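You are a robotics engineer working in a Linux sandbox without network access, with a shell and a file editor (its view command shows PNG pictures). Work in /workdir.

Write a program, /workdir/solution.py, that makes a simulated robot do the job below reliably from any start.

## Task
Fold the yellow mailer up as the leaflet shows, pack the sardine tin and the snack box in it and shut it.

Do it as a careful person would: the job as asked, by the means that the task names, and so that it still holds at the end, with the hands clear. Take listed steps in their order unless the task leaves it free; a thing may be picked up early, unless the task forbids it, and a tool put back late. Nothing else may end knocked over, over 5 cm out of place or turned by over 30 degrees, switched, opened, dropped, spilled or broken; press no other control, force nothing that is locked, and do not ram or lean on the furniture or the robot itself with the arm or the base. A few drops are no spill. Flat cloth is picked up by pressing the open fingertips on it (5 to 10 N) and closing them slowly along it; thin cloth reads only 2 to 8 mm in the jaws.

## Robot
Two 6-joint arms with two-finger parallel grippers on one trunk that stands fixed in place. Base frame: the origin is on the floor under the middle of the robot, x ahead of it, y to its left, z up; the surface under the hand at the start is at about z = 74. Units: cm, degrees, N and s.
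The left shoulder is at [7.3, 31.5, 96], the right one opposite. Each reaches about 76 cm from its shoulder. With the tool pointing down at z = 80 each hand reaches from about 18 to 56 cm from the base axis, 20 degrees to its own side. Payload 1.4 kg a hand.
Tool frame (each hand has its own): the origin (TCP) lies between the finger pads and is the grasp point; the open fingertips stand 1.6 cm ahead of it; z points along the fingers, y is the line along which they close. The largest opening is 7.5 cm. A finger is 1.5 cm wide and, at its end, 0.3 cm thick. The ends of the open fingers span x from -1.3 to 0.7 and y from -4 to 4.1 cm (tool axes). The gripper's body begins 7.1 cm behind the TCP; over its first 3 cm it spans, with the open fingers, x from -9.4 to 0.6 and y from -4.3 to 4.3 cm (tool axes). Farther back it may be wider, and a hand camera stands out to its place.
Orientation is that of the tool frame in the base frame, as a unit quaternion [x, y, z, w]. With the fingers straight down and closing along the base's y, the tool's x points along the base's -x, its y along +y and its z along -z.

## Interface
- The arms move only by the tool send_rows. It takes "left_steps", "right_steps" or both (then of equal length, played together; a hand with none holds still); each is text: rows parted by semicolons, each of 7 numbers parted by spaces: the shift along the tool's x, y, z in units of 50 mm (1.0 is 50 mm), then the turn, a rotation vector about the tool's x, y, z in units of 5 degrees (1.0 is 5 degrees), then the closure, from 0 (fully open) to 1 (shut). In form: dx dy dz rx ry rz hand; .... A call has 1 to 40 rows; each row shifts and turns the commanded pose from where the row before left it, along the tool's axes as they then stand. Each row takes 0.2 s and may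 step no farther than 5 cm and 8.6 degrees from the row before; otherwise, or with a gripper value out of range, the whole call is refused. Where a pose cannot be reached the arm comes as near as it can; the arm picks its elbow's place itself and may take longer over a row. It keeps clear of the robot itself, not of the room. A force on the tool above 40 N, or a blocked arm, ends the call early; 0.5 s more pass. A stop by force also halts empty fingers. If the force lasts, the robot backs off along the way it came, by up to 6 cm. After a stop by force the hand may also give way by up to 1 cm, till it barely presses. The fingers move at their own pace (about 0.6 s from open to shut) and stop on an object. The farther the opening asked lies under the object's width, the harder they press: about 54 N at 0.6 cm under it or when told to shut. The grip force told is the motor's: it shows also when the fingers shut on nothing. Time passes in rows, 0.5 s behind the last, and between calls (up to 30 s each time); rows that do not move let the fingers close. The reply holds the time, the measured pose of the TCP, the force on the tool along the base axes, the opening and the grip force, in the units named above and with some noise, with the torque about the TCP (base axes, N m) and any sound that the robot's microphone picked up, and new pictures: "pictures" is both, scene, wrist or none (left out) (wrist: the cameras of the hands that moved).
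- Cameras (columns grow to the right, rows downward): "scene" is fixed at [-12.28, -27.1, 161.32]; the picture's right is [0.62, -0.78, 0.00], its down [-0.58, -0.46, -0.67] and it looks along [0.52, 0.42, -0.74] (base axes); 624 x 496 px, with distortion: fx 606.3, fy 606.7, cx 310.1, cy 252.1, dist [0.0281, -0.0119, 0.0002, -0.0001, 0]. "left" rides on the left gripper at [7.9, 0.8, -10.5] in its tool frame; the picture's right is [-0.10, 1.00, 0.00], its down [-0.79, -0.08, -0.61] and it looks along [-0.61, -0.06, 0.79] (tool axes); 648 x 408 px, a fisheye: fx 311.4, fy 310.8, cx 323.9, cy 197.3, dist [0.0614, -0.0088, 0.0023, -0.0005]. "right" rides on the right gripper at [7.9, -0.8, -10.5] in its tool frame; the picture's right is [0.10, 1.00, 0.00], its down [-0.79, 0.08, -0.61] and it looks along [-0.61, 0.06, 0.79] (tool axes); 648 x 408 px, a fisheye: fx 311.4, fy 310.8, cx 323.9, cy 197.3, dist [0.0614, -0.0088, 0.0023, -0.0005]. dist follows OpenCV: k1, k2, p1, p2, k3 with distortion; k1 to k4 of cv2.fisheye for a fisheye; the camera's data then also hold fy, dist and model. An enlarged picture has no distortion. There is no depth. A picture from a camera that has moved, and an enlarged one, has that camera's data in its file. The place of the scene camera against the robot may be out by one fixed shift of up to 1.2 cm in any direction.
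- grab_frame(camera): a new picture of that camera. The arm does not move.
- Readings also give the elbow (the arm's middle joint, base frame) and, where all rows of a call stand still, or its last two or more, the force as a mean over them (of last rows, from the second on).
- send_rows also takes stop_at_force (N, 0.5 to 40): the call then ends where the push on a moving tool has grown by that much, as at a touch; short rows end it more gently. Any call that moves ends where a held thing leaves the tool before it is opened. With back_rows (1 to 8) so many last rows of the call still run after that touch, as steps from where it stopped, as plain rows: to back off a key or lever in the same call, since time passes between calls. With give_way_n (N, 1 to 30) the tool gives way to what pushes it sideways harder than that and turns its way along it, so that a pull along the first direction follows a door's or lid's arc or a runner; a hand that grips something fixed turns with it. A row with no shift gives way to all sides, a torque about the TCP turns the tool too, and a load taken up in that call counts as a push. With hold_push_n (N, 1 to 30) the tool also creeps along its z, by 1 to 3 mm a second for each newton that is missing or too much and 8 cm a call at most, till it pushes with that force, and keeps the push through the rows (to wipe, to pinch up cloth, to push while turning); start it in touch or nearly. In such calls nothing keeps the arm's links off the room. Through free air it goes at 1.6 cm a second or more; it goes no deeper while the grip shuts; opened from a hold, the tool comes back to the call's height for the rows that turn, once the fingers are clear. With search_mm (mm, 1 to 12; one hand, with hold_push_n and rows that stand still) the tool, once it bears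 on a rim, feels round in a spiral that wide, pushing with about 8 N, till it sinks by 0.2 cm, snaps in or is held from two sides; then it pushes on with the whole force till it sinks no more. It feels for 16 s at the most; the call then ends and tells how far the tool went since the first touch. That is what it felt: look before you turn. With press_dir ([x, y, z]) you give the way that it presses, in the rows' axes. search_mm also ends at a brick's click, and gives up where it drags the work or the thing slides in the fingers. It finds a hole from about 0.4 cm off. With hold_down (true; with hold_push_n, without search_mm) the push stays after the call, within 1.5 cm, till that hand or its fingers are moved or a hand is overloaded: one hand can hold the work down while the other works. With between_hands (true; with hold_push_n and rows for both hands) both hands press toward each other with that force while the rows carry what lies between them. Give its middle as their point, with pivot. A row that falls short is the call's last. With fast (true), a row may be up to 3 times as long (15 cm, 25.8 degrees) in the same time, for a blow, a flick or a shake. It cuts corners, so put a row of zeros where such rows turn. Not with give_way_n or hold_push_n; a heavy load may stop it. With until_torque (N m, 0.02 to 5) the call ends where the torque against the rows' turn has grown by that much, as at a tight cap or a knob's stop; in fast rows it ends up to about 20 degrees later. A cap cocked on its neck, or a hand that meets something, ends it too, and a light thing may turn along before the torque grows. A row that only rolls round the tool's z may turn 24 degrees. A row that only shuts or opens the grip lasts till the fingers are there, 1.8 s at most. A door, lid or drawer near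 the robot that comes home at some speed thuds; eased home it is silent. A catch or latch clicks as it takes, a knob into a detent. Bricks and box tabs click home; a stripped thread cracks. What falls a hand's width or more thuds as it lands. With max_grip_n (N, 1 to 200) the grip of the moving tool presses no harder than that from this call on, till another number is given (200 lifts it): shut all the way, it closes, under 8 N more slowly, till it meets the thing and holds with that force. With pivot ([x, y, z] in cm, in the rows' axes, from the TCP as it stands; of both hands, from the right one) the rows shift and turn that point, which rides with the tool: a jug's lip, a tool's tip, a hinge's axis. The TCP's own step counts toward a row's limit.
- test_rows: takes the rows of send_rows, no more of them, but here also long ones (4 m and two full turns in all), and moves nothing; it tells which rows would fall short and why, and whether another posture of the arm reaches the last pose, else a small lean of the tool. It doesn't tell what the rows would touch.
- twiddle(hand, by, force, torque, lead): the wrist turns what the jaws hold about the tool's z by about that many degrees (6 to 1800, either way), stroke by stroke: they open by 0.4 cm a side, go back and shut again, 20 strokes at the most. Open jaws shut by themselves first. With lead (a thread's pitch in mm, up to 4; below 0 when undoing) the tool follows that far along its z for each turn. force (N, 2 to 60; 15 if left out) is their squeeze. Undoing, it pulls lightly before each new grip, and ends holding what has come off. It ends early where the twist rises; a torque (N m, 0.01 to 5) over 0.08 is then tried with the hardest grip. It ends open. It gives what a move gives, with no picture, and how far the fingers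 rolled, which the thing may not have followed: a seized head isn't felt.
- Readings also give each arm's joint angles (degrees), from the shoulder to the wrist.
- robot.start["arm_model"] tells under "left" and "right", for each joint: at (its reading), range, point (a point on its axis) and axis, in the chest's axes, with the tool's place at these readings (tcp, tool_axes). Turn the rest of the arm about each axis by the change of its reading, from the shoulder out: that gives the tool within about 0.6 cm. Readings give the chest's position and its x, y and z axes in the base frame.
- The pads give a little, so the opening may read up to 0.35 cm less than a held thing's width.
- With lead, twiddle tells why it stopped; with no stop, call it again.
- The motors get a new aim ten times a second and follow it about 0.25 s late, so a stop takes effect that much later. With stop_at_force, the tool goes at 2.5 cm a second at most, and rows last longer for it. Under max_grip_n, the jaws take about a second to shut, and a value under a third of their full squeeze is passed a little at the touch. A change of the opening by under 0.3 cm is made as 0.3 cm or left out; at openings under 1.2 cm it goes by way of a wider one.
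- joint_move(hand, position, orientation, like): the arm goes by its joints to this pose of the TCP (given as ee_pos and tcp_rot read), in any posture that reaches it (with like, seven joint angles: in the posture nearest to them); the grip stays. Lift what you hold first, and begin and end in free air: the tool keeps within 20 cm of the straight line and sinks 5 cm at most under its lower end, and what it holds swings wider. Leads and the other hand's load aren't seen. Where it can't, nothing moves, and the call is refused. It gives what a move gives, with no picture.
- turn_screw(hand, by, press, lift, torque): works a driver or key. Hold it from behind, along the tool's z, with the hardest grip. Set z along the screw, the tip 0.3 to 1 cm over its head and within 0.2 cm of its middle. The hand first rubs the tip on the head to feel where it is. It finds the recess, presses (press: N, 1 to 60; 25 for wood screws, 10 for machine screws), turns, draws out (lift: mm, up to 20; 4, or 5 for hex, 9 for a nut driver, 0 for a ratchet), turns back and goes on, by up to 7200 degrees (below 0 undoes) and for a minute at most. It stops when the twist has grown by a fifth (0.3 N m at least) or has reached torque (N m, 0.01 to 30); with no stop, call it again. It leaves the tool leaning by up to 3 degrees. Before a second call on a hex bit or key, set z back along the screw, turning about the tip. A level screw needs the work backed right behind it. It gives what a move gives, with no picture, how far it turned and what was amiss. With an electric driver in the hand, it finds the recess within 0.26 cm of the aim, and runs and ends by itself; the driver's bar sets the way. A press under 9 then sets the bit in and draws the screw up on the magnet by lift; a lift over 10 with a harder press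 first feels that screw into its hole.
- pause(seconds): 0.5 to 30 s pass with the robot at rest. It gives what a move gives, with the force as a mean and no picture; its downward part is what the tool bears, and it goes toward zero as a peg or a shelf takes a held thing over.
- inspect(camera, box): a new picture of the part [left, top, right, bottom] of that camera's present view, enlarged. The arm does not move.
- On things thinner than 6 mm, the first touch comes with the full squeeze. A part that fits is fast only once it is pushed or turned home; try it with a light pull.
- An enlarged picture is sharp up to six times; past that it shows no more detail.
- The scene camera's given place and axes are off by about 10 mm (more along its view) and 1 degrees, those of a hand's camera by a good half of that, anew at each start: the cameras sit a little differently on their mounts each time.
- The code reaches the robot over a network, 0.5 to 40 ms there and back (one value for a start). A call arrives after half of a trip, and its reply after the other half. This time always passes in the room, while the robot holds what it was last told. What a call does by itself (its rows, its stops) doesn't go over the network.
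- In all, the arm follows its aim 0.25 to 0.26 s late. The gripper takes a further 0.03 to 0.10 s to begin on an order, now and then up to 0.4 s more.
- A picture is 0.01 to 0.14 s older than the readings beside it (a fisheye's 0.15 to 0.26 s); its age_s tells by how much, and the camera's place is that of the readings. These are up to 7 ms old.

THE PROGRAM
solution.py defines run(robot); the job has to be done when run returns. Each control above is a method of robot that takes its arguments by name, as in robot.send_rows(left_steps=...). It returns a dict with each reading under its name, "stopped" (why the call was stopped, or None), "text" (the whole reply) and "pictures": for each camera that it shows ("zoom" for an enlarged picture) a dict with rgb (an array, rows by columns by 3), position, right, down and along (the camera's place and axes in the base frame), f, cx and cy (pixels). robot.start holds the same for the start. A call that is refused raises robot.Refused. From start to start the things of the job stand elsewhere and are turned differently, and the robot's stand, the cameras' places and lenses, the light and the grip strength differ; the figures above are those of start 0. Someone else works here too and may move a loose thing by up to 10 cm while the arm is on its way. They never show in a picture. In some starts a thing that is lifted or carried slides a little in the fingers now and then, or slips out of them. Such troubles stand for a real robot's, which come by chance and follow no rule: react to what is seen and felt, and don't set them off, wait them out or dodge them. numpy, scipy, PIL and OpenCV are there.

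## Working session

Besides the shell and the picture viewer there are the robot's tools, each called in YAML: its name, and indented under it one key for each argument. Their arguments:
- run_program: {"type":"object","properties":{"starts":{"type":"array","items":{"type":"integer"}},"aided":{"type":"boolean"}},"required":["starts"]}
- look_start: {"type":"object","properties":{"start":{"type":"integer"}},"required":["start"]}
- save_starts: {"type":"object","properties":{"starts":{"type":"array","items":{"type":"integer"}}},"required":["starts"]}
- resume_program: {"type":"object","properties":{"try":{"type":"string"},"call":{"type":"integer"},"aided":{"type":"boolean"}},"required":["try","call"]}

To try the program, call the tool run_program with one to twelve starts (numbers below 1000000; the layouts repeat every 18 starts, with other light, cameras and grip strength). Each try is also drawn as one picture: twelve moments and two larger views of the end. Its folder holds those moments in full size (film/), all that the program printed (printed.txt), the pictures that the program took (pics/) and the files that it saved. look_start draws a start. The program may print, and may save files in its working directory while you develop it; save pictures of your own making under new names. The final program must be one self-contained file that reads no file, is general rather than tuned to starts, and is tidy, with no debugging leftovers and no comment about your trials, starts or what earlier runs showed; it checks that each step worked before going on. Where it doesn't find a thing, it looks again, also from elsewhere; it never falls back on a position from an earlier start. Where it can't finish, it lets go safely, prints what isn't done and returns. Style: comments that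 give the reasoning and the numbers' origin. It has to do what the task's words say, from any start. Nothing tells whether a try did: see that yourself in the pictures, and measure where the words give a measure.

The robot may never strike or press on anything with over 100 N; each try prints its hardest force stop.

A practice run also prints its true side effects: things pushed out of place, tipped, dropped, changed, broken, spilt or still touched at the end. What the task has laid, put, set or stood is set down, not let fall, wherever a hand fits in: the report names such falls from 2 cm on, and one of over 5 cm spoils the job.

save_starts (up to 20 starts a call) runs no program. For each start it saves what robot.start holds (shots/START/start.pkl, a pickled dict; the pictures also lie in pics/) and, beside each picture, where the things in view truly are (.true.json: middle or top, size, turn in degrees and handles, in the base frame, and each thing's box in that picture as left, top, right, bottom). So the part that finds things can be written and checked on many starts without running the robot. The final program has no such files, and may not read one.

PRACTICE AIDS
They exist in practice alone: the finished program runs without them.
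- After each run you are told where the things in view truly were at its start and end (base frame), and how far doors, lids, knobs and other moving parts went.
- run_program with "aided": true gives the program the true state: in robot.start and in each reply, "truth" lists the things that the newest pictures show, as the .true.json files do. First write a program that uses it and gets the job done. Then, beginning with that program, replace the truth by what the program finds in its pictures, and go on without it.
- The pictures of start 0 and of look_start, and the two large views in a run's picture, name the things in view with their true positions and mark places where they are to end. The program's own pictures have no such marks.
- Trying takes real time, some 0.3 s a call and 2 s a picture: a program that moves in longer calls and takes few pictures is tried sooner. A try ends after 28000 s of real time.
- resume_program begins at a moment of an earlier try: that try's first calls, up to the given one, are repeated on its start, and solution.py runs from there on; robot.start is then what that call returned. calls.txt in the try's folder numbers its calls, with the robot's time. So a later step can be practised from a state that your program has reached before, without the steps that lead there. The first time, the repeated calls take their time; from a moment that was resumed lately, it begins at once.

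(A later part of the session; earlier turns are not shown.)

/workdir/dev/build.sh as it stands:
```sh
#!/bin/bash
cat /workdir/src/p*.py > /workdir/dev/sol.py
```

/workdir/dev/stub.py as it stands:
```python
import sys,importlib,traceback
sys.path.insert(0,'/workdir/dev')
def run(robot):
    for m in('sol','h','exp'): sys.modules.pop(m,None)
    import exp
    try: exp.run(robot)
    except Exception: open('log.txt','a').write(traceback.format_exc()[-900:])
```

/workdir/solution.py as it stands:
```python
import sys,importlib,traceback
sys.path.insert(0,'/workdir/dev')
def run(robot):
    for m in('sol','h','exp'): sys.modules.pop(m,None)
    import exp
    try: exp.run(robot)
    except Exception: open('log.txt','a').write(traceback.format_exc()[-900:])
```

```bash
cd /workdir && ls && cat dev/release.sh && wc -l src/*.py
```

```text
bak
dev
pics
runs
shots
solution.py
src
start0
#!/bin/sh
# real program -> solution.py ; "dev/release.sh stub" puts the stub back
cd /workdir
if [ "$1" = stub ]; then cp dev/stub.py solution.py; else dev/build.sh; grep -v '# DEV' dev/sol.py > solution.py; python3 -m pyflakes solution.py 2>/dev/null; wc -l solution.py; fi
  339 src/p1_base.py
   55 src/p2_box.py
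  292 src/p3_vision.py
  201 src/p4_ways.py
  811 src/p5_job.py
 1698 total
```

```bash
cd /workdir && mkdir -p bak/src091 && cp src/*.py bak/src091/ && cat src/p1_base.py
```

```text
import re
from collections import namedtuple
from contextlib import suppress
from itertools import product

import cv2
import numpy as np
from scipy.ndimage import map_coordinates
from scipy.optimize import least_squares
from scipy.spatial.transform import Rotation

TABLE = 74.0


class Trouble(Exception):
    """A step did not turn out as it should."""


# ---------------------------------------------------------------- poses (cm, degrees)

def sind(a):
    return np.sin(np.radians(a))


def cosd(a):
    return np.cos(np.radians(a))


def rot(x=0.0, y=0.0, z=0.0):
    return cv2.Rodrigues(np.radians([x, y, z]))[0]


def rotvec(R):
    return Rotation.from_matrix(R[:3, :3]).as_rotvec(degrees=True)


def pose(p=(0, 0, 0), R=np.eye(3)):
    T = np.eye(4)
    T[:3, :3], T[:3, 3] = R, p
    return T


def inv(T):
    return pose(-T[:3, :3].T @ T[:3, 3], T[:3, :3].T)


def apply(T, points):
    return np.asarray(points, float) @ T[:3, :3].T + T[:3, 3]


def twist(x):
    return pose(x[:3], rot(*x[3:]))


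def flat(x, y, heading, z=TABLE):
    return pose([x, y, z], rot(z=heading))


def heading(T):
    return np.degrees(np.arctan2(T[1, 0], T[0, 0]))


def about(point, R):
    """The turn R about an axis through the point."""
    return pose(point, R) @ pose(-np.asarray(point, float))


def length(v):
    return np.linalg.norm(v, axis=-1)


# ---------------------------------------------------------------- the arms

TIP = np.array([0.1, 0, 1.6])           # middle of the fingers' ends, in the tool frame
DOWN = np.diag([-1.0, 1, -1])           # fingers straight down, closing along y
MIRROR = np.diag([1.0, -1, 1, 1])

# Links as robot.start["arm_model"] shows them: yaw, shoulder, elbow, wrist pitch, wrist side, roll.
UPPER_ARM, FOREARM, WRIST, ELBOW_KINK = 26.4, 25.22, 7.4, 13.76
HAND = np.array([4.44, 0, 16.64])
# A joint's motor yields to a load (80 N m/rad in the arm, 10 in the wrist), in degrees per N m.
GIVE = np.degrees(1 / np.array([80, 80, 80, 10, 10, 10.0]))
# What the readings don't show, as expected value and spread: six joint offsets, the camera's
# seat, the arm's seat on the chest, and each joint's flex behind its motor in degrees per N m.
FIT_MEAN = np.r_[np.zeros(16), -1.4, 0, 0, 0.09, 0.08, 0.83, 1.5, 0.7]
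FIT_SPREAD = np.r_[[1.5] * 6, [0.5] * 3, [0.9] * 3, [0.5] * 3, [0.7] * 3, 1e-3, 0.03, 0.04, 0.15, 0.3, 0.3]
# The joints' friction: so many degrees a joint stops short of its command.
FRICTION = np.array([0.12, 0.23, 0.22, 0.14, 0.15, 0.13])
MOST_TRIM = np.array([2.5, 2.5, 2.5, 7, 7, 5])          # degrees; about 8 N at the fingertips


def chain(sign, q):
    """Tool pose, and each joint's point and axis, at the joint angles q."""
    T, points, axes = pose([6, 30 * sign, 96]), [], []
    for offset, k, angle in (((0, 0, 0), 2, q[0]), ((2, 0, 0), 1, q[1]), ((0, 0, UPPER_ARM), 1, q[2] - ELBOW_KINK),
                             ((0, 0, FOREARM), 1, q[3] + ELBOW_KINK), ((0, 0, WRIST), 0, -q[4]), ((0, 0, 0), 2, q[5])):
        link, i, j = pose(offset), (k + 1) % 3, (k + 2) % 3
        link[i, i] = link[j, j] = cosd(angle)
        link[j, i] = sind(angle)
        link[i, j] = -link[j, i]
        T = T @ link
        points.append(T[:3, 3])
        axes.append(T[:3, k] * (-1 if k == 0 else 1))
    return T @ pose(HAND), np.array(points), np.array(axes)


def joints(sign, T):
    """Joint angles (elbow up) for a tool pose, and the degrees left to the nearest limit."""
    x, z = T[:3, 0], T[:3, 2]
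    wrist = apply(T, -HAND) - [6, 30 * sign, 96]
    yaw = np.arctan2(wrist[1], wrist[0])
    ahead, aside = np.array([np.cos(yaw), np.sin(yaw), 0]), np.array([-np.sin(yaw), np.cos(yaw), 0])
    pitch = np.arctan2(z @ ahead, z[2]) % (2 * np.pi)
    r, h = wrist @ ahead - 2 - WRIST * np.sin(pitch), wrist[2] - WRIST * np.cos(pitch)
    span = np.hypot(r, h)
    elbow = np.arccos(np.clip((span ** 2 - UPPER_ARM ** 2 - FOREARM ** 2) / (2 * UPPER_ARM * FOREARM), -1, 1))
    shoulder = np.arctan2(r, h) - np.arctan2(FOREARM * np.sin(elbow), UPPER_ARM + FOREARM * np.cos(elbow))
    x0 = ahead * np.cos(pitch) - [0, 0, np.sin(pitch)]
    q = np.degrees([yaw, shoulder, elbow, pitch - shoulder - elbow, np.arcsin(np.clip(z @ aside, -1, 1)),
                    np.arctan2(x @ np.cross(z, x0), x @ x0)]) + [0, 0, ELBOW_KINK, -ELBOW_KINK, 0, 0]
    return q, min(88 - abs(q[3]), 88 - abs(q[4]), 118 - abs(q[5]), 175 - q[2], 118 - q[1], 88 + q[1],
                  (UPPER_ARM + FOREARM - span) * 10)


def weight_torques(T, points, axes):
    """The arm's own weight at each joint (N m), less its usual value, which the offsets take up."""
    centres = np.r_[(points[1:4] + points[2:5]) / 2, [apply(T, [-4, 0, -11])]]
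    carried = np.array([1.2, 0.9, 0.45, 0.8]) * (np.array([1, 2, 3, 5]) >= np.arange(6)[:, None])   # kg
    lever = carried @ centres - carried.sum(1)[:, None] * points
    return 0.098 * (lever[:, 0] * axes[:, 1] - lever[:, 1] * axes[:, 0]) - [0, 11, 6, 0, 0, 0]


class Way:
    """A pose of the tool, with the jaws' gap and the force that the tool is to exert at its point pt."""

    def __init__(self, T, gap=None, force=(0, 0, 0), pt=TIP, torque=(0, 0, 0)):
        self.T, self.gap = T, gap
        self.force, self.pt, self.torque = (np.array(v, float) for v in (force, pt, torque))

    @property
    def point(self):
        return apply(self.T, self.pt)

    def but(self, **changes):
        return Way(**{**vars(self), **changes})

    def moved(self, frame):
        return Way(frame @ self.T, self.gap, frame[:3, :3] @ self.force, self.pt, frame[:3, :3] @ self.torque)

    def mirrored(self):
        m = np.array([1, -1, 1])
        return Way(MIRROR @ self.T @ MIRROR, self.gap, m * self.force, m * self.pt, -m * self.torque)

    def toward(self, goal, t):
        """Part way to the goal: its point goes straight while the tool turns evenly."""
        R = self.T[:3, :3] @ rot(*t * rotvec(inv(self.T) @ goal.T))
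        mix = [a + t * (b - a) for a, b in ((apply(self.T, goal.pt), goal.point), (self.force, goal.force),
                                            (self.torque, goal.torque), (self.gap, goal.gap), (self.pt, goal.pt))]
        return Way(pose(mix[0] - R @ goal.pt, R), mix[3], mix[1], mix[4], mix[2])


def way(point, R, gap=None, force=(0, 0, 0), pt=TIP):
    """The tool turned by R with its point pt at the given point."""
    return Way(pose(np.asarray(point, float) - R @ np.asarray(pt, float), R), gap, force, pt)


class Arm:
    """What is known of one arm. Poses are true ones, except 'read' and 'command'."""

    def __init__(self, name, reply):
        self.name, self.sign = name, 1 if name == "left" else -1
        self.fit = FIT_MEAN.copy()
        self.update(reply)
        self.mount = inv(self.read) @ camera_pose(reply["pictures"][name])
        self.rest_here(self.opening, sure=True)

    def update(self, reply):
        self.read = pose(reply[self.name + "_ee_pos"], Rotation.from_quat(reply[self.name + "_tcp_rot"]).as_matrix())
        self.opening = reply[self.name + "_opening"]
        self.q = joints(self.sign, self.read)[0]

    def rest_here(self, gap, sure=False):
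        self.command, self.sure, self.lead, self.trim = self.read, sure, np.zeros(6), np.zeros(6)
        self.aim = Way(self.true(), gap)
        self.aim_q = self.q

    def refit(self, fit):
        self.fit = fit
        self.aim = self.aim.but(T=self.model(self.aim_q, weight_torques(*chain(self.sign, self.aim_q)), fit))

    def seat(self, fit):
        root = np.array([6, 30 * self.sign, 92])
        return pose(root) @ twist(fit[12:18]) @ pose(-root)

    def model(self, q, torques, fit):
        return self.seat(fit) @ chain(self.sign, q + fit[:6] + fit[18:] * torques)[0]

    def true(self):
        """Where the tool is. The wrist's lag behind its command tells the load that bends it further."""
        lag = joints(self.sign, self.command)[0] - self.q - FRICTION * self.lead
        load = lag / GIVE * [0, 0, 0, 1, 1, 1]
        return self.model(self.q, weight_torques(*chain(self.sign, self.q)) - load, self.fit)

    def camera(self):
        return self.true() @ self.mount @ twist(self.fit[6:12])

    def margin(self, w):
        return joints(self.sign, inv(self.seat(self.fit)) @ w.T)[1]

    def correct(self, gain):
        """Trims the command by a share of what the tool lacks to its aim, and tells that in cm."""
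        now, seat = self.true(), inv(self.seat(self.fit))
        lack = joints(self.sign, seat @ self.aim.T)[0] - joints(self.sign, seat @ now)[0]
        self.trim = np.clip(self.trim + gain * lack, -MOST_TRIM, MOST_TRIM)
        return max(length(apply(now, self.aim.pt) - self.aim.point), 0.15 * length(rotvec(inv(now) @ self.aim.T)))

    def readings_for(self, w):
        """The joints' readings when the tool is at w and exerts its force, and the load on each joint."""
        q = joints(self.sign, inv(self.seat(self.fit)) @ w.T)[0]
        T, points, axes = chain(self.sign, q)
        load = (axes * (np.cross(apply(T, w.pt) - points, w.force) / 100 + w.torque)).sum(1)
        return q - self.fit[:6] - self.fit[18:] * (weight_torques(T, points, axes) - load), load

    def rows_to(self, w):
        """Rows that take the tool to w. The command leads by the load's give and by the friction."""
        q, load = self.readings_for(w)
        self.lead = np.clip(self.lead + (q - self.aim_q) / 0.3, -1, 1)
        goal = chain(self.sign, q + GIVE * load + FRICTION * self.lead + self.trim)[0]
        if joints(self.sign, goal)[1] < min(0.5, joints(self.sign, self.command)[1] - 0.3):
            raise Trouble(f"the {self.name} arm can't reach there")
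        step = inv(self.command) @ goal
        self.command, self.aim, self.aim_q = goal, w, q
        return step


class Rig:
    """Both arms, moved together along lists of ways."""

    def __init__(self, robot):
        self.robot, self.reply, self.clicks = robot, robot.start, 0
        self.left, self.right = self.arms = [Arm(name, robot.start) for name in ("left", "right")]

    def call(self, control, **arguments):
        try:
            reply = getattr(self.robot, control)(**arguments)
        except self.robot.Refused as refusal:
            for arm in self.arms:
                arm.rest_here(arm.aim.gap)
            raise Trouble(f"{control} was refused: {refusal}") from None
        self.clicks += reply["text"].count("click")
        if "left_ee_pos" in reply:
            self.reply = reply
            for arm in self.arms:
                arm.update(reply)
                # After a stop, or a row that fell short, the robot takes the pose that it has for the commanded one.
                if arm.name + "_steps" in arguments and (reply["stopped"] or "out of reach" in reply["text"]):
                    arm.rest_here(arm.aim.gap)
        return reply

    def move(self, plan, step=3.0, turn=6.0, still=0, **options):
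        """plan: {arm: way or ways}, played together, at most step cm and turn degrees a row."""
        plan = {arm: ways if isinstance(ways, list) else [ways] for arm, ways in plan.items()}
        before = {arm: dict(vars(arm)) for arm in plan}
        rows, ends = {arm: [] for arm in plan}, []
        try:
            for i in range(max(map(len, plan.values()))):
                self.add_leg({arm: ways[min(i, len(ways) - 1)] for arm, ways in plan.items()}, step, turn, rows)
                ends.append(max(map(len, rows.values())))
        except Trouble:
            for arm in plan:
                vars(arm).update(before[arm])
            raise
        for arm in plan:
            rows[arm] += [self.row(np.eye(4), arm.aim.gap)] * still
        for first in range(0, len(rows[arm]), 40):
            reply = self.call("send_rows", **{arm.name + "_steps": ";".join(text[first:first + 40])
                                              for arm, text in rows.items()}, **options)
            slip = re.search(r"row (\d+) \((\w+) hand\).*left the tool", reply["stopped"] or "")
            if slip and getattr(self, slip[2]).aim.gap > 0:         # half-open jaws only guide the card: the stroke goes on
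                arm, leg = getattr(self, slip[2]), np.searchsorted(ends, first + int(slip[1]))
                arm.aim = arm.aim.but(gap=arm.opening)
                return self.move({arm: ways[min(leg, len(ways) - 1):] for arm, ways in plan.items()}, step, turn, still, **options)
            if reply["stopped"] or "out of reach" in reply["text"]:
                raise Trouble(reply["stopped"] or "an arm could not go on")

    def fly(self, arm, ways):
        """Fast, through free air: straight, or by the joints where a straight line would leave their ranges."""
        path, seat, shares = [arm.aim.but(force=[0, 0, 0], torque=[0, 0, 0])], arm.seat(arm.fit), np.arange(1, 8) / 8
        for w in ways if isinstance(ways, list) else [ways]:
            last, w = path[-1], w.but(gap=path[-1].gap if w.gap is None else w.gap)
            if min(arm.margin(last.toward(w, t)) for t in shares) < min(4, arm.margin(last), arm.margin(w)):
                a, b = (joints(arm.sign, inv(seat) @ v.T)[0] for v in (last, w))
                path += [Way(seat @ chain(arm.sign, a + t * (b - a))[0], w.gap) for t in shares]
            path.append(w)
        arm.trim = np.zeros(6)
        self.move({arm: path[1:]}, step=4, turn=8)
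        # Rows are steps, so an error in the command, as after a stop, would stay. A move by the joints names the pose
        # itself. In free air the tool otherwise trails its command by less than 1 cm and 2 degrees.
        lag = inv(arm.command) @ arm.read
        if not arm.sure or length(lag[:3, 3]) > 1.2 or length(rotvec(lag)) > 2.5:
            self.call("joint_move", hand=arm.name, position=arm.command[:3, 3].tolist(), like=list(self.reply[arm.name + "_joint angles"]),
                      orientation=Rotation.from_matrix(arm.command[:3, :3]).as_quat().tolist())
            arm.sure = True

    def settle(self, plan, tries=3, within=0.15, gain=0.7, **options):
        """As move, and then makes up for what friction and loads keep the tools short of their aims."""
        for _ in range(tries):
            self.move(plan, **options)
            plan = {arm: arm.aim for arm in plan}
            if max([arm.correct(gain) for arm in plan]) < within:
                break

    def jaws(self, arm, gap, force=200):
        """Opens or shuts the jaws, and waits till they stand still: under a light grip they are slow."""
        arm.aim = arm.aim.but(gap=gap)
        for _ in range(5):
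            before = arm.opening
            self.call("send_rows", **{arm.name + "_steps": self.row(np.eye(4), gap)}, max_grip_n=force)
            if min(abs(arm.opening - before), abs(arm.opening - gap)) < 0.1:
                return

    def add_leg(self, goals, step, turn, rows):
        starts = {arm: arm.aim for arm in goals}
        goals = {arm: w if w.gap is not None else w.but(gap=arm.aim.gap) for arm, w in goals.items()}
        count = max(max(length(w.point - apply(starts[arm].T, w.pt)) / step,
                        length(rotvec(inv(starts[arm].T) @ w.T)) / turn) for arm, w in goals.items())
        count = max(1, int(np.ceil(count - 1e-6)))
        for k in range(1, count + 1):
            steps = {arm: arm.rows_to(starts[arm].toward(w, k / count)) for arm, w in goals.items()}
            # A change of the lead may make a row too long (5 cm, 8.6 degrees): it is split.
            parts = 1 + int(max(max(length(D[:3, 3]) / 4.9, length(rotvec(D)) / 8.5) for D in steps.values()))
            for arm, D in steps.items():
                R = rot(*rotvec(D) / parts)
                rows[arm] += [self.row(pose(np.linalg.matrix_power(R.T, n) @ D[:3, 3] / parts, R), arm.aim.gap)
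                              for n in range(parts)]

    @staticmethod
    def row(step, gap):
        return " ".join(f"{v:.6f}" for v in (*step[:3, 3] / 5, *rotvec(step) / 5, np.clip(1 - gap / 7.5, 0, 1)))
```

```bash
cd /workdir && cat src/p2_box.py src/p3_vision.py
```

```text
# ---------------------------------------------------------------- the mailer
# Its frame: origin under the middle of the floor, X toward the lid, Y to the left. The sizes
# are measured on the flat blank; a crease turns about the middle of the card's thickness.

CARD = 0.3
HALF_X, RIM, LID_CREASE, TUCK_CREASE = 6.15, 6.4, 12.44, 24.36


def symmetric(half):
    return half + [(x, -y) for x, y in half[::-1] if y]


# name: (parent, a point of the crease, direction away from the crease, outline)
PANELS = {
    "floor": (None, (0, 0), (1, 0), symmetric([(-HALF_X, 10.32), (HALF_X, 10.32)])),
    "front": ("floor", (-HALF_X, 0), (-1, 0),
              symmetric([(-11.31, 0), (-11.45, 0.55), (-11.85, 0.95), (-12.4, 1.1), (-12.4, 10.03), (-HALF_X, 10.03)])),
    "back": ("floor", (HALF_X, 0), (1, 0), symmetric([(HALF_X, 10.03), (LID_CREASE, 10.03)])),
    "lid": ("back", (LID_CREASE, 0), (1, 0), symmetric([(LID_CREASE, 9.25), (TUCK_CREASE, 9.25)])),
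    "tuck": ("lid", (TUCK_CREASE, 0), (1, 0),
             symmetric([(TUCK_CREASE, 8.76), (28.0, 8.75), (28.75, 8.57), (29.49, 8.09), (29.93, 7.4), (30.12, 6.65)])),
}
SIDE_PANELS = {
    "front ear": ("front", (-HALF_X, 10), [(-12.19, 10), (-11.96, 13.25), (-10.6, 15.71), (-6.85, 15.71),
                                           (-6.47, 15.35), (-6.47, 10)]),
    "back ear": ("back", (HALF_X, 10), [(6.47, 10), (6.47, 15.35), (6.85, 15.71), (10.66, 15.71), (12.04, 13.25),
                                        (12.25, 10)]),
    "outer": ("floor", (0, 10.32), [(-6.3, 10.32), (-6.3, 16.65), (6.3, 16.65), (6.3, 10.32)]),
    "top": ("outer", (0, 16.63), [(-5.87, 16.63), (-5.87, 17.31), (5.87, 17.31), (5.87, 16.63)]),
    "inner": ("top", (0, 17.31), [(-5.87, 17.31), (-5.57, 23.37), (-4.55, 23.37), (-4.4, 23.75), (-2.1, 23.75),
                                  (-1.95, 23.37), (1.95, 23.37), (2.1, 23.75), (4.4, 23.75), (4.55, 23.37),
                                  (5.57, 23.37), (5.87, 17.31)]),
    "wing": ("lid", (LID_CREASE, 9.21), [(12.7, 9.21), (12.9, 10.15), (13.29, 11.03), (13.99, 11.91), (15.04, 12.86),
                                         (16.49, 13.85), (17.8, 14.59), (21.88, 14.59), (23.74, 9.21)]),
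}
PANELS.update({f"{side} {name}": (f"{side} {parent}" if parent in SIDE_PANELS else parent, (x, sign * y), (0, sign),
                                  [(a, sign * b) for a, b in outline])
               for side, sign in (("left", 1), ("right", -1))
               for name, (parent, (x, y), outline) in SIDE_PANELS.items()})


def fold(angles):
    """For each panel, the motion that takes it from its place in the flat blank to its folded place."""
    placed = {None: np.eye(4)}
    for name, (parent, crease, (dx, dy), _) in PANELS.items():
        a = angles.get(name, 0)
        placed[name] = placed[parent] @ about([*crease, CARD / 2], rot(a * dy, -a * dx)) if a else placed[parent]
    return placed


def on_panel(name, angles, x, y, off=0.0):
    """The point (x, y) of the flat blank when folded, off cm away from the panel's outer face."""
    return apply(fold(angles)[name], [x, y, -off])


# ---------------------------------------------------------------- seeing

def camera_pose(picture):
    axes = np.array([picture["right"], picture["down"], picture["along"]]).T
    return pose(picture["position"], Rotation.from_matrix(axes).as_matrix())


# The bench as a map: x and y of its cells, 1 cm each.
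MAP_X, MAP_Y = np.arange(-10.0, 96), np.arange(-75.0, 76)


class View:
    """A picture, the pose of its camera, and which of its pixels have which thing's colour."""

    def __init__(self, picture, arm=None):
        self.lens, self.arm = picture, arm
        self.camera, self.q = (arm.camera(), arm.q) if arm else (camera_pose(picture), None)
        self.blank = None       # the flat blank's frame as this camera saw it, and at which of its places
        self.rgb = cv2.GaussianBlur(picture["rgb"].astype(np.float32), (0, 0), 0.7)
        self.rgb *= max(1, 200 / np.percentile(self.rgb.max(2), 95))            # a dim camera's picture is brightened
        hue, saturation, value = np.moveaxis(cv2.cvtColor(self.rgb, cv2.COLOR_RGB2HSV), -1, 0)
        self.yellow = (hue > 33) & (hue < 68) & (saturation > 0.55) & (value > 40)
        self.green = (hue > 80) & (hue < 175) & (saturation > 0.1) & (saturation < 0.6) & (value > 45)
        self.blue = ((hue > 200) & (hue < 240) & (value > 70)) * saturation
        self.red = (((hue < 13) | (hue > 340)) & (value > 30)) * saturation
        self.dark = (value < 85) & ~(self.yellow | self.green)          # a hand, mostly

    def project(self, points, camera=None):
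        x, y, z = np.moveaxis(apply(inv(self.camera if camera is None else camera), points), -1, 0)
        k, r = self.lens.get("dist", np.zeros(5)), np.hypot(x, y) + 1e-9
        if self.lens.get("model") == "fisheye":
            t = np.arctan2(r, z)
            scale = t * np.polyval([k[3], k[2], k[1], k[0], 1], t * t) / r
        else:
            z = np.maximum(z, 0.7 * r)          # what lies far outside stays outside
            scale = np.polyval([k[1], k[0], 1], (r / z) ** 2) / z
        f = self.lens["f"]
        return np.stack([f * x * scale + self.lens["cx"], self.lens.get("fy", f) * y * scale + self.lens["cy"]], -1)

    def at(self, layer, points):
        """The layer's values where the points show; 0 outside the picture."""
        return self.at_pixels(layer, self.project(points))

    @staticmethod
    def at_pixels(layer, u):
        return map_coordinates(layer.astype(np.float32), [u[..., 1], u[..., 0]], order=1)

    def from_above(self, layer, z=TABLE, xs=MAP_X, ys=MAP_Y):
        return self.at(layer, np.stack([*np.meshgrid(xs, ys, indexing="ij"), np.full((len(xs), len(ys)), z)], -1))


def footprint(frame, xs=MAP_X, ys=MAP_Y):
    """The cells that the flat blank covers."""
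    return panel_at(apply(inv(frame), np.stack([*np.meshgrid(xs, ys, indexing="ij"), np.zeros((len(xs), len(ys)))], -1))) >= 0


def draw_panels():
    """The flat blank at 20 pixels a cm, each panel drawn with its number."""
    image = np.full((1400, 1400), -1, np.int16)
    for number, (*_, outline) in enumerate(PANELS.values()):
        cv2.fillPoly(image, [np.round(np.array(outline)[:, ::-1] * 20 + 700).astype(np.int32)], number)
    return image


def panel_at(points):
    i = np.clip(np.round(points[..., :2] * 20 + 700), 0, 1399).astype(int)
    return PANEL_IMAGE[i[..., 0], i[..., 1]]


def edge_samples():
    """Points every 0.6 cm along all panels' edges: panel's number, point, direction, outward direction."""
    found = []
    for number, (*_, outline) in enumerate(PANELS.values()):
        corners = np.c_[outline, np.zeros(len(outline))]
        sense = np.sign(np.cross(corners, np.roll(corners, -1, 0))[:, 2].sum())
        for a, b in zip(corners, np.roll(corners, -1, 0)):
            along = (b - a) / length(b - a)
            for t in np.linspace(0, 1, int(length(b - a) / 0.6) + 2)[1:-1]:
                found.append((number, a + t * (b - a), along, sense * np.cross(along, [0, 0, 1])))
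    return [np.array(column) for column in zip(*found)]


PANEL_IMAGE = draw_panels()
EDGE_PANEL, EDGE_POINT, EDGE_ALONG, EDGE_OUT = edge_samples()


def find_blank(views, near=None):
    """The flat blank's frame to 1 cm and 2 degrees: its shape is to be yellow, a band round it not."""
    seen = np.clip(sum(v.from_above(1.0 * v.yellow - v.green, TABLE + CARD) for v in views), -1, 1).astype(np.float32)
    cells, best = np.arange(-34.0, 35), (-np.inf,)
    for angle in np.arange(-180, 180, 4) if near is None else heading(near) + np.arange(-30, 31, 3):
        inside = footprint(flat(0, 0, angle), cells, cells).astype(np.float32)
        score = cv2.filter2D(seen, -1, 2 * inside - cv2.dilate(inside, np.ones((7, 7))), borderType=cv2.BORDER_CONSTANT)
        i, j = np.unravel_index(score.argmax(), score.shape)
        best = max(best, (score[i, j] / inside.sum(), MAP_X[i], MAP_Y[j], angle))
    return flat(*best[1:]) if best[0] > 0.4 else None


class Item:
    """One of the goods. Both are 2 cm high; patch is the size of what has its colour, seen from above."""

    def __init__(self, name, colour, patch, width, grip, coloured_sides):
        self.name, self.colour, self.patch, self.width, self.grip = name, colour, patch, width, grip
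        self.coloured_sides, self.frame = coloured_sides, None


def colour_patches(view, colour, z):
    """Outlines, seen from above at the height z, of what has the colour fully or, as under glare, faintly."""
    xs, ys = np.arange(12, 85, 0.15), np.arange(-65, 75, 0.15)
    strength = view.from_above(getattr(view, colour), z, xs, ys)
    for least in (0.33, 0.14):
        mask = cv2.morphologyEx((strength > least).astype(np.uint8), cv2.MORPH_OPEN, np.ones((3, 3)))
        for contour in cv2.findContours(cv2.morphologyEx(mask, cv2.MORPH_CLOSE, np.ones((9, 9))), cv2.RETR_EXTERNAL,
                                        cv2.CHAIN_APPROX_SIMPLE)[0]:
            j, i, columns, rows = cv2.boundingRect(contour)
            if 25 < cv2.contourArea(contour) * 0.15 ** 2 < 200 and (strength[i:i + rows, j:j + columns] > 0.33).mean() > 0.08:
                yield (cv2.convexHull(contour)[:, 0, ::-1] * 0.15 + [xs[0], ys[0]]).astype(np.float32)


def find_item(view, item, level=0.0, expected=False):
    """The item's frame, with X along it, and how doubtful that is, by its size and distance; None if it doesn't show whole."""
    eye, z, found = view.camera[:3, 3], TABLE + level + 2, []
    for shape in colour_patches(view, item.colour, z):
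        if item.coloured_sides:         # the top is where the outline, laid on the top's and on the foot's level, overlaps
            foot = (eye[:2] + (shape - eye[:2]) * (eye[2] - z + 2) / (eye[2] - z)).astype(np.float32)
            area, shape = cv2.intersectConvexConvex(shape, foot)
            if area < 20:
                continue
        (x, y), (a, b), angle = cv2.minAreaRect(shape)
        frame = flat(x, y, angle if a > b else angle + 90, TABLE + level)
        off = max(abs(max(a, b) - item.patch[0]), abs(min(a, b) - item.patch[1]))
        if expected and length(item.frame[:2, 3] - [x, y]) < 7:
            off /= 2
        else:
            # A can's side may have the same size and colour, but its lid, not the bench, shows behind it.
            around = [[7.2 * np.clip(1.5 * cosd(t), -1, 1), 4 * np.clip(1.5 * sind(t), -1, 1), 2] for t in range(0, 360, 9)]
            usual = view.green | view.yellow | view.dark | (getattr(view, item.colour) > 0.33)
            off += 5 * (1 - view.at(usual, apply(frame, around)).mean()) + 9 * (length(eye[:2] - [x, y]) > 1.7 * (eye[2] - z))
        if off < 0.8 + 0.012 * length(eye - frame[:3, 3]):
            found.append((off + length(eye - frame[:3, 3]) / 30, frame))
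    return min(found, key=lambda f: f[0])[::-1] if found else None


def panel_frames(angles):
    placed = fold(angles)
    return np.array([placed[name] for name in PANELS])


def outline(frames, eye):
    """The edge samples that stand against the background as seen from the eye (mailer's frame)."""
    F = frames[EDGE_PANEL]
    along, out = (np.einsum("nij,nj->ni", F[:, :3, :3], v) for v in (EDGE_ALONG, EDGE_OUT))
    ray = np.einsum("nij,nj->ni", F[:, :3, :3], EDGE_POINT) + F[:, :3, 3] - eye
    facing = (ray * F[:, :3, 2]).sum(1) / length(ray)
    flat_points = EDGE_POINT + np.outer(facing < 0, [0, 0, CARD])        # on the face that is seen
    ray += F[:, :3, 2] * flat_points[:, 2:]
    side = np.cross(ray, along)
    side *= (np.sign((side * out).sum(1)) / length(side))[:, None]
    free = np.abs(facing) > 0.2
    for number, frame in enumerate(frames):
        start = apply(inv(frame), eye)
        for offset in (0.35, 0.8):
            d = (ray + offset * side) @ frame[:3, :3]
            t = (CARD / 2 - start[2]) / (d[:, 2] + 1e-9)
            free &= (t < 0) | (panel_at(start + t[:, None] * d) != number)
    return EDGE_PANEL[free], flat_points[free], side[free]


def mismatches(view, frames, angles):
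    """For each frame, the number of pixels that are yellow outside the mailer's model, or neither yellow nor a hand inside it."""
    F = panel_frames(angles)[EDGE_PANEL]
    points = np.einsum("nij,nj->ni", F[:, :3, :3], EDGE_POINT + [0, 0, CARD / 2]) + F[:, :3, 3]
    gain, counts = (~(view.yellow | view.dark)).astype(np.int8) - view.yellow, []
    for frame in frames:
        inside, pixels = np.zeros(gain.shape, np.uint8), np.round(view.project(apply(frame, points))).astype(np.int32)
        for number in range(len(PANELS)):
            cv2.fillPoly(inside, [pixels[EDGE_PANEL == number]], 1)
        counts.append(gain[inside.view(bool)].sum(dtype=int))
    return np.array(counts) + view.yellow.sum()


def scan_angles(view, frame, angles, creases):
    """Tries each crease at every 8 degrees. Where the picture doesn't tell, it keeps its expected angle."""
    for name in creases:
        best = min((angles[name], *range(0, 105, 8)),
                   key=lambda a: mismatches(view, [frame], {**angles, name: a})[0] + 150 * (a != angles[name]))
        angles = {**angles, name: best}
    return angles


def find_edges(view, pixels, normals, reach):
    """Where, within reach along each normal, the card's yellow ends against something that is no hand."""
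    s = np.arange(-reach - 4, reach + 4.01, 0.5)
    line = pixels[:, None] + s[None, :, None] * normals[:, None]
    R, G, B = (map_coordinates(view.rgb[..., c], [line[..., 1], line[..., 0]], order=1, cval=np.nan) for c in range(3))
    yellow = np.minimum(R, G) - B
    inner, outer = np.s_[:, :-16], np.s_[:, 16:]
    drop = np.nan_to_num(yellow[:, 6:-10] - yellow[:, 10:-6]) * (yellow[inner] > 35) * (yellow[outer] < 0.35 * yellow[inner])
    drop *= (G[outer] > 0.45 * G[inner]) | (G[outer] > 1.15 * R[outer])
    k, i = np.clip(drop.argmax(1), 1, drop.shape[1] - 2), np.arange(len(pixels))
    a, b, c = drop[i, k - 1], drop[i, k], drop[i, k + 1]
    found = (b > 14) & (a > 0) & (c > 0) & (b >= a) & (b >= c)
    return pixels + (s[8:-8][k] + 0.25 * (a - c) / np.where(found, a - 2 * b + c - 1e-6, 1))[:, None] * normals, found


# count: how many of the outline's points lie on an edge in the picture; share: of all that are in sight.
Fit = namedtuple("Fit", "frame angles count share")


def fit_outline(view, frame, angles, spread, loose, reaches):
    """Moves the mailer's frame and its loose creases till its outline lies on the picture's edges.

    spread (x, y, z, three turns) and loose {crease: degrees} tell how far off these may be."""
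    x, spread = np.zeros(6 + len(loose)), np.r_[spread, list(loose.values())]

    def model(x):
        return frame @ twist(x[:6]), {**angles, **{name: angles[name] + d for name, d in zip(loose, x[6:])}}

    def show(x, panels, points, shift=0):
        moved, turned = model(x)
        F = panel_frames(turned)[panels]
        return view.project(apply(moved, np.einsum("nij,nj->ni", F[:, :3, :3], points) + F[:, :3, 3] + shift))

    for reach in reaches:
        moved, turned = model(x)
        panels, points, sides = outline(panel_frames(turned), apply(inv(moved), view.camera[:3, 3]))
        pixels = show(x, panels, points)
        normals = show(x, panels, points, 0.05 * sides) - pixels
        normals /= length(normals)[:, None]
        edges, found = find_edges(view, pixels, normals, reach)
        in_sight = np.minimum(*(view.at_pixels(~view.dark, pixels + k * normals) for k in (-4, 5))) > 0.5
        panels, points, edges, normals = panels[found], points[found], edges[found], normals[found]
        soft = max(0.5, reach / 6)
        for _ in range(4):          # Gauss-Newton; points far off count less
            pixels = show(x, panels, points)
            miss = ((edges - pixels) * normals).sum(1)
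            J = np.array([((show(x + 0.01 * e, panels, points) - pixels) * normals).sum(1) / 0.01 for e in np.eye(len(x))]).T
            weight = 1 / (1 + (miss / soft) ** 2) / (3 * soft) ** 2         # neighbouring points err together
            H = J.T @ (J * weight[:, None]) + np.diag(spread ** -2.0)
            x = x + np.linalg.solve(H, J.T @ (weight * miss) - x / spread ** 2)
    count = int((np.abs(miss) < 1.5).sum())
    return Fit(*model(x), count, count / max(1, (in_sight | found).sum()))


def find_fingertips(views, mount, opening):
    """Each open finger's end in the tool frame and in the picture. Of all the pictures only the fingers stay dark."""
    bright, tips = np.percentile([v.rgb[..., 1] for v in views], 75, axis=0).astype(np.float32), []
    for sign in (1, -1):
        point = np.array([0.65, sign * (opening / 2 + 0.1), 1.55])
        u, v = np.round(views[0].project(point, mount)).astype(int)
        patch = cv2.resize(bright[v - 32:v + 40, u - 34:u + 34], None, fx=6, fy=6)
        blobs = cv2.connectedComponents((patch < (np.percentile(patch[-40:], 15) + np.median(patch[:60])) / 2).astype(np.uint8))[1]
        if blobs[-1].any():
            finger = blobs == np.bincount(blobs[-1][blobs[-1] > 0]).argmax()
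            row = np.flatnonzero(finger.any(1))[0]
            column = np.nonzero(finger[row:row + 12])[1].mean()
            tips.append((point, np.array([u - 34 + (column + 0.5) / 6 - 0.5, v - 32 + row / 6 - 0.5])))
    return tips


def calibrate(arms, views, places):
    """Fits both arms to what their cameras saw of the blank, and gives the blank's places more exactly."""
    views = {arm: [view for view in views if view.arm is arm] for arm in arms}
    tips = {arm: find_fingertips(views[arm], arm.mount, 7.5) for arm in arms}
    weights = {view: weight_torques(*chain(arm.sign, view.q)) for arm in arms for view in views[arm]}

    def blanks(x):
        return [frame @ flat(*d, 0) for frame, d in zip(places, x[48:].reshape(-1, 3))]

    def misses(x):
        out, where = [0.1 * x[48:]], blanks(x)
        for arm, fit in zip(arms, x[:48].reshape(2, 24)):
            mount = arm.mount @ twist(fit[6:12])
            for view in views[arm]:
                if view.blank:
                    D = inv(arm.model(view.q, weights[view], fit)) @ where[view.blank[1]] @ inv(mount @ view.blank[0])
                    out += [D[:3, 3] / 0.06, np.degrees(cv2.Rodrigues(D[:3, :3])[0].ravel()) / 0.15]
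            out += [(fit - FIT_MEAN) / FIT_SPREAD] + [(views[arm][0].project(p, mount) - pixel) / 0.5 for p, pixel in tips[arm]]
        return np.concatenate(out)

    best = least_squares(misses, np.concatenate([arm.fit for arm in arms] + [np.zeros(3 * len(places))]),
                         loss="soft_l1", f_scale=3, max_nfev=15)
    calibrate.rms = np.sqrt(np.mean(best.fun ** 2))  # DEV
    if np.mean(best.fun ** 2) > 4:
        raise Trouble("the views of the blank don't agree")
    for arm, fit in zip(arms, best.x[:48].reshape(2, 24)):
        arm.refit(fit)
        for view in views[arm]:
            view.camera = arm.model(view.q, weights[view], fit) @ arm.mount @ twist(fit[6:12])
    return blanks(best.x)
```

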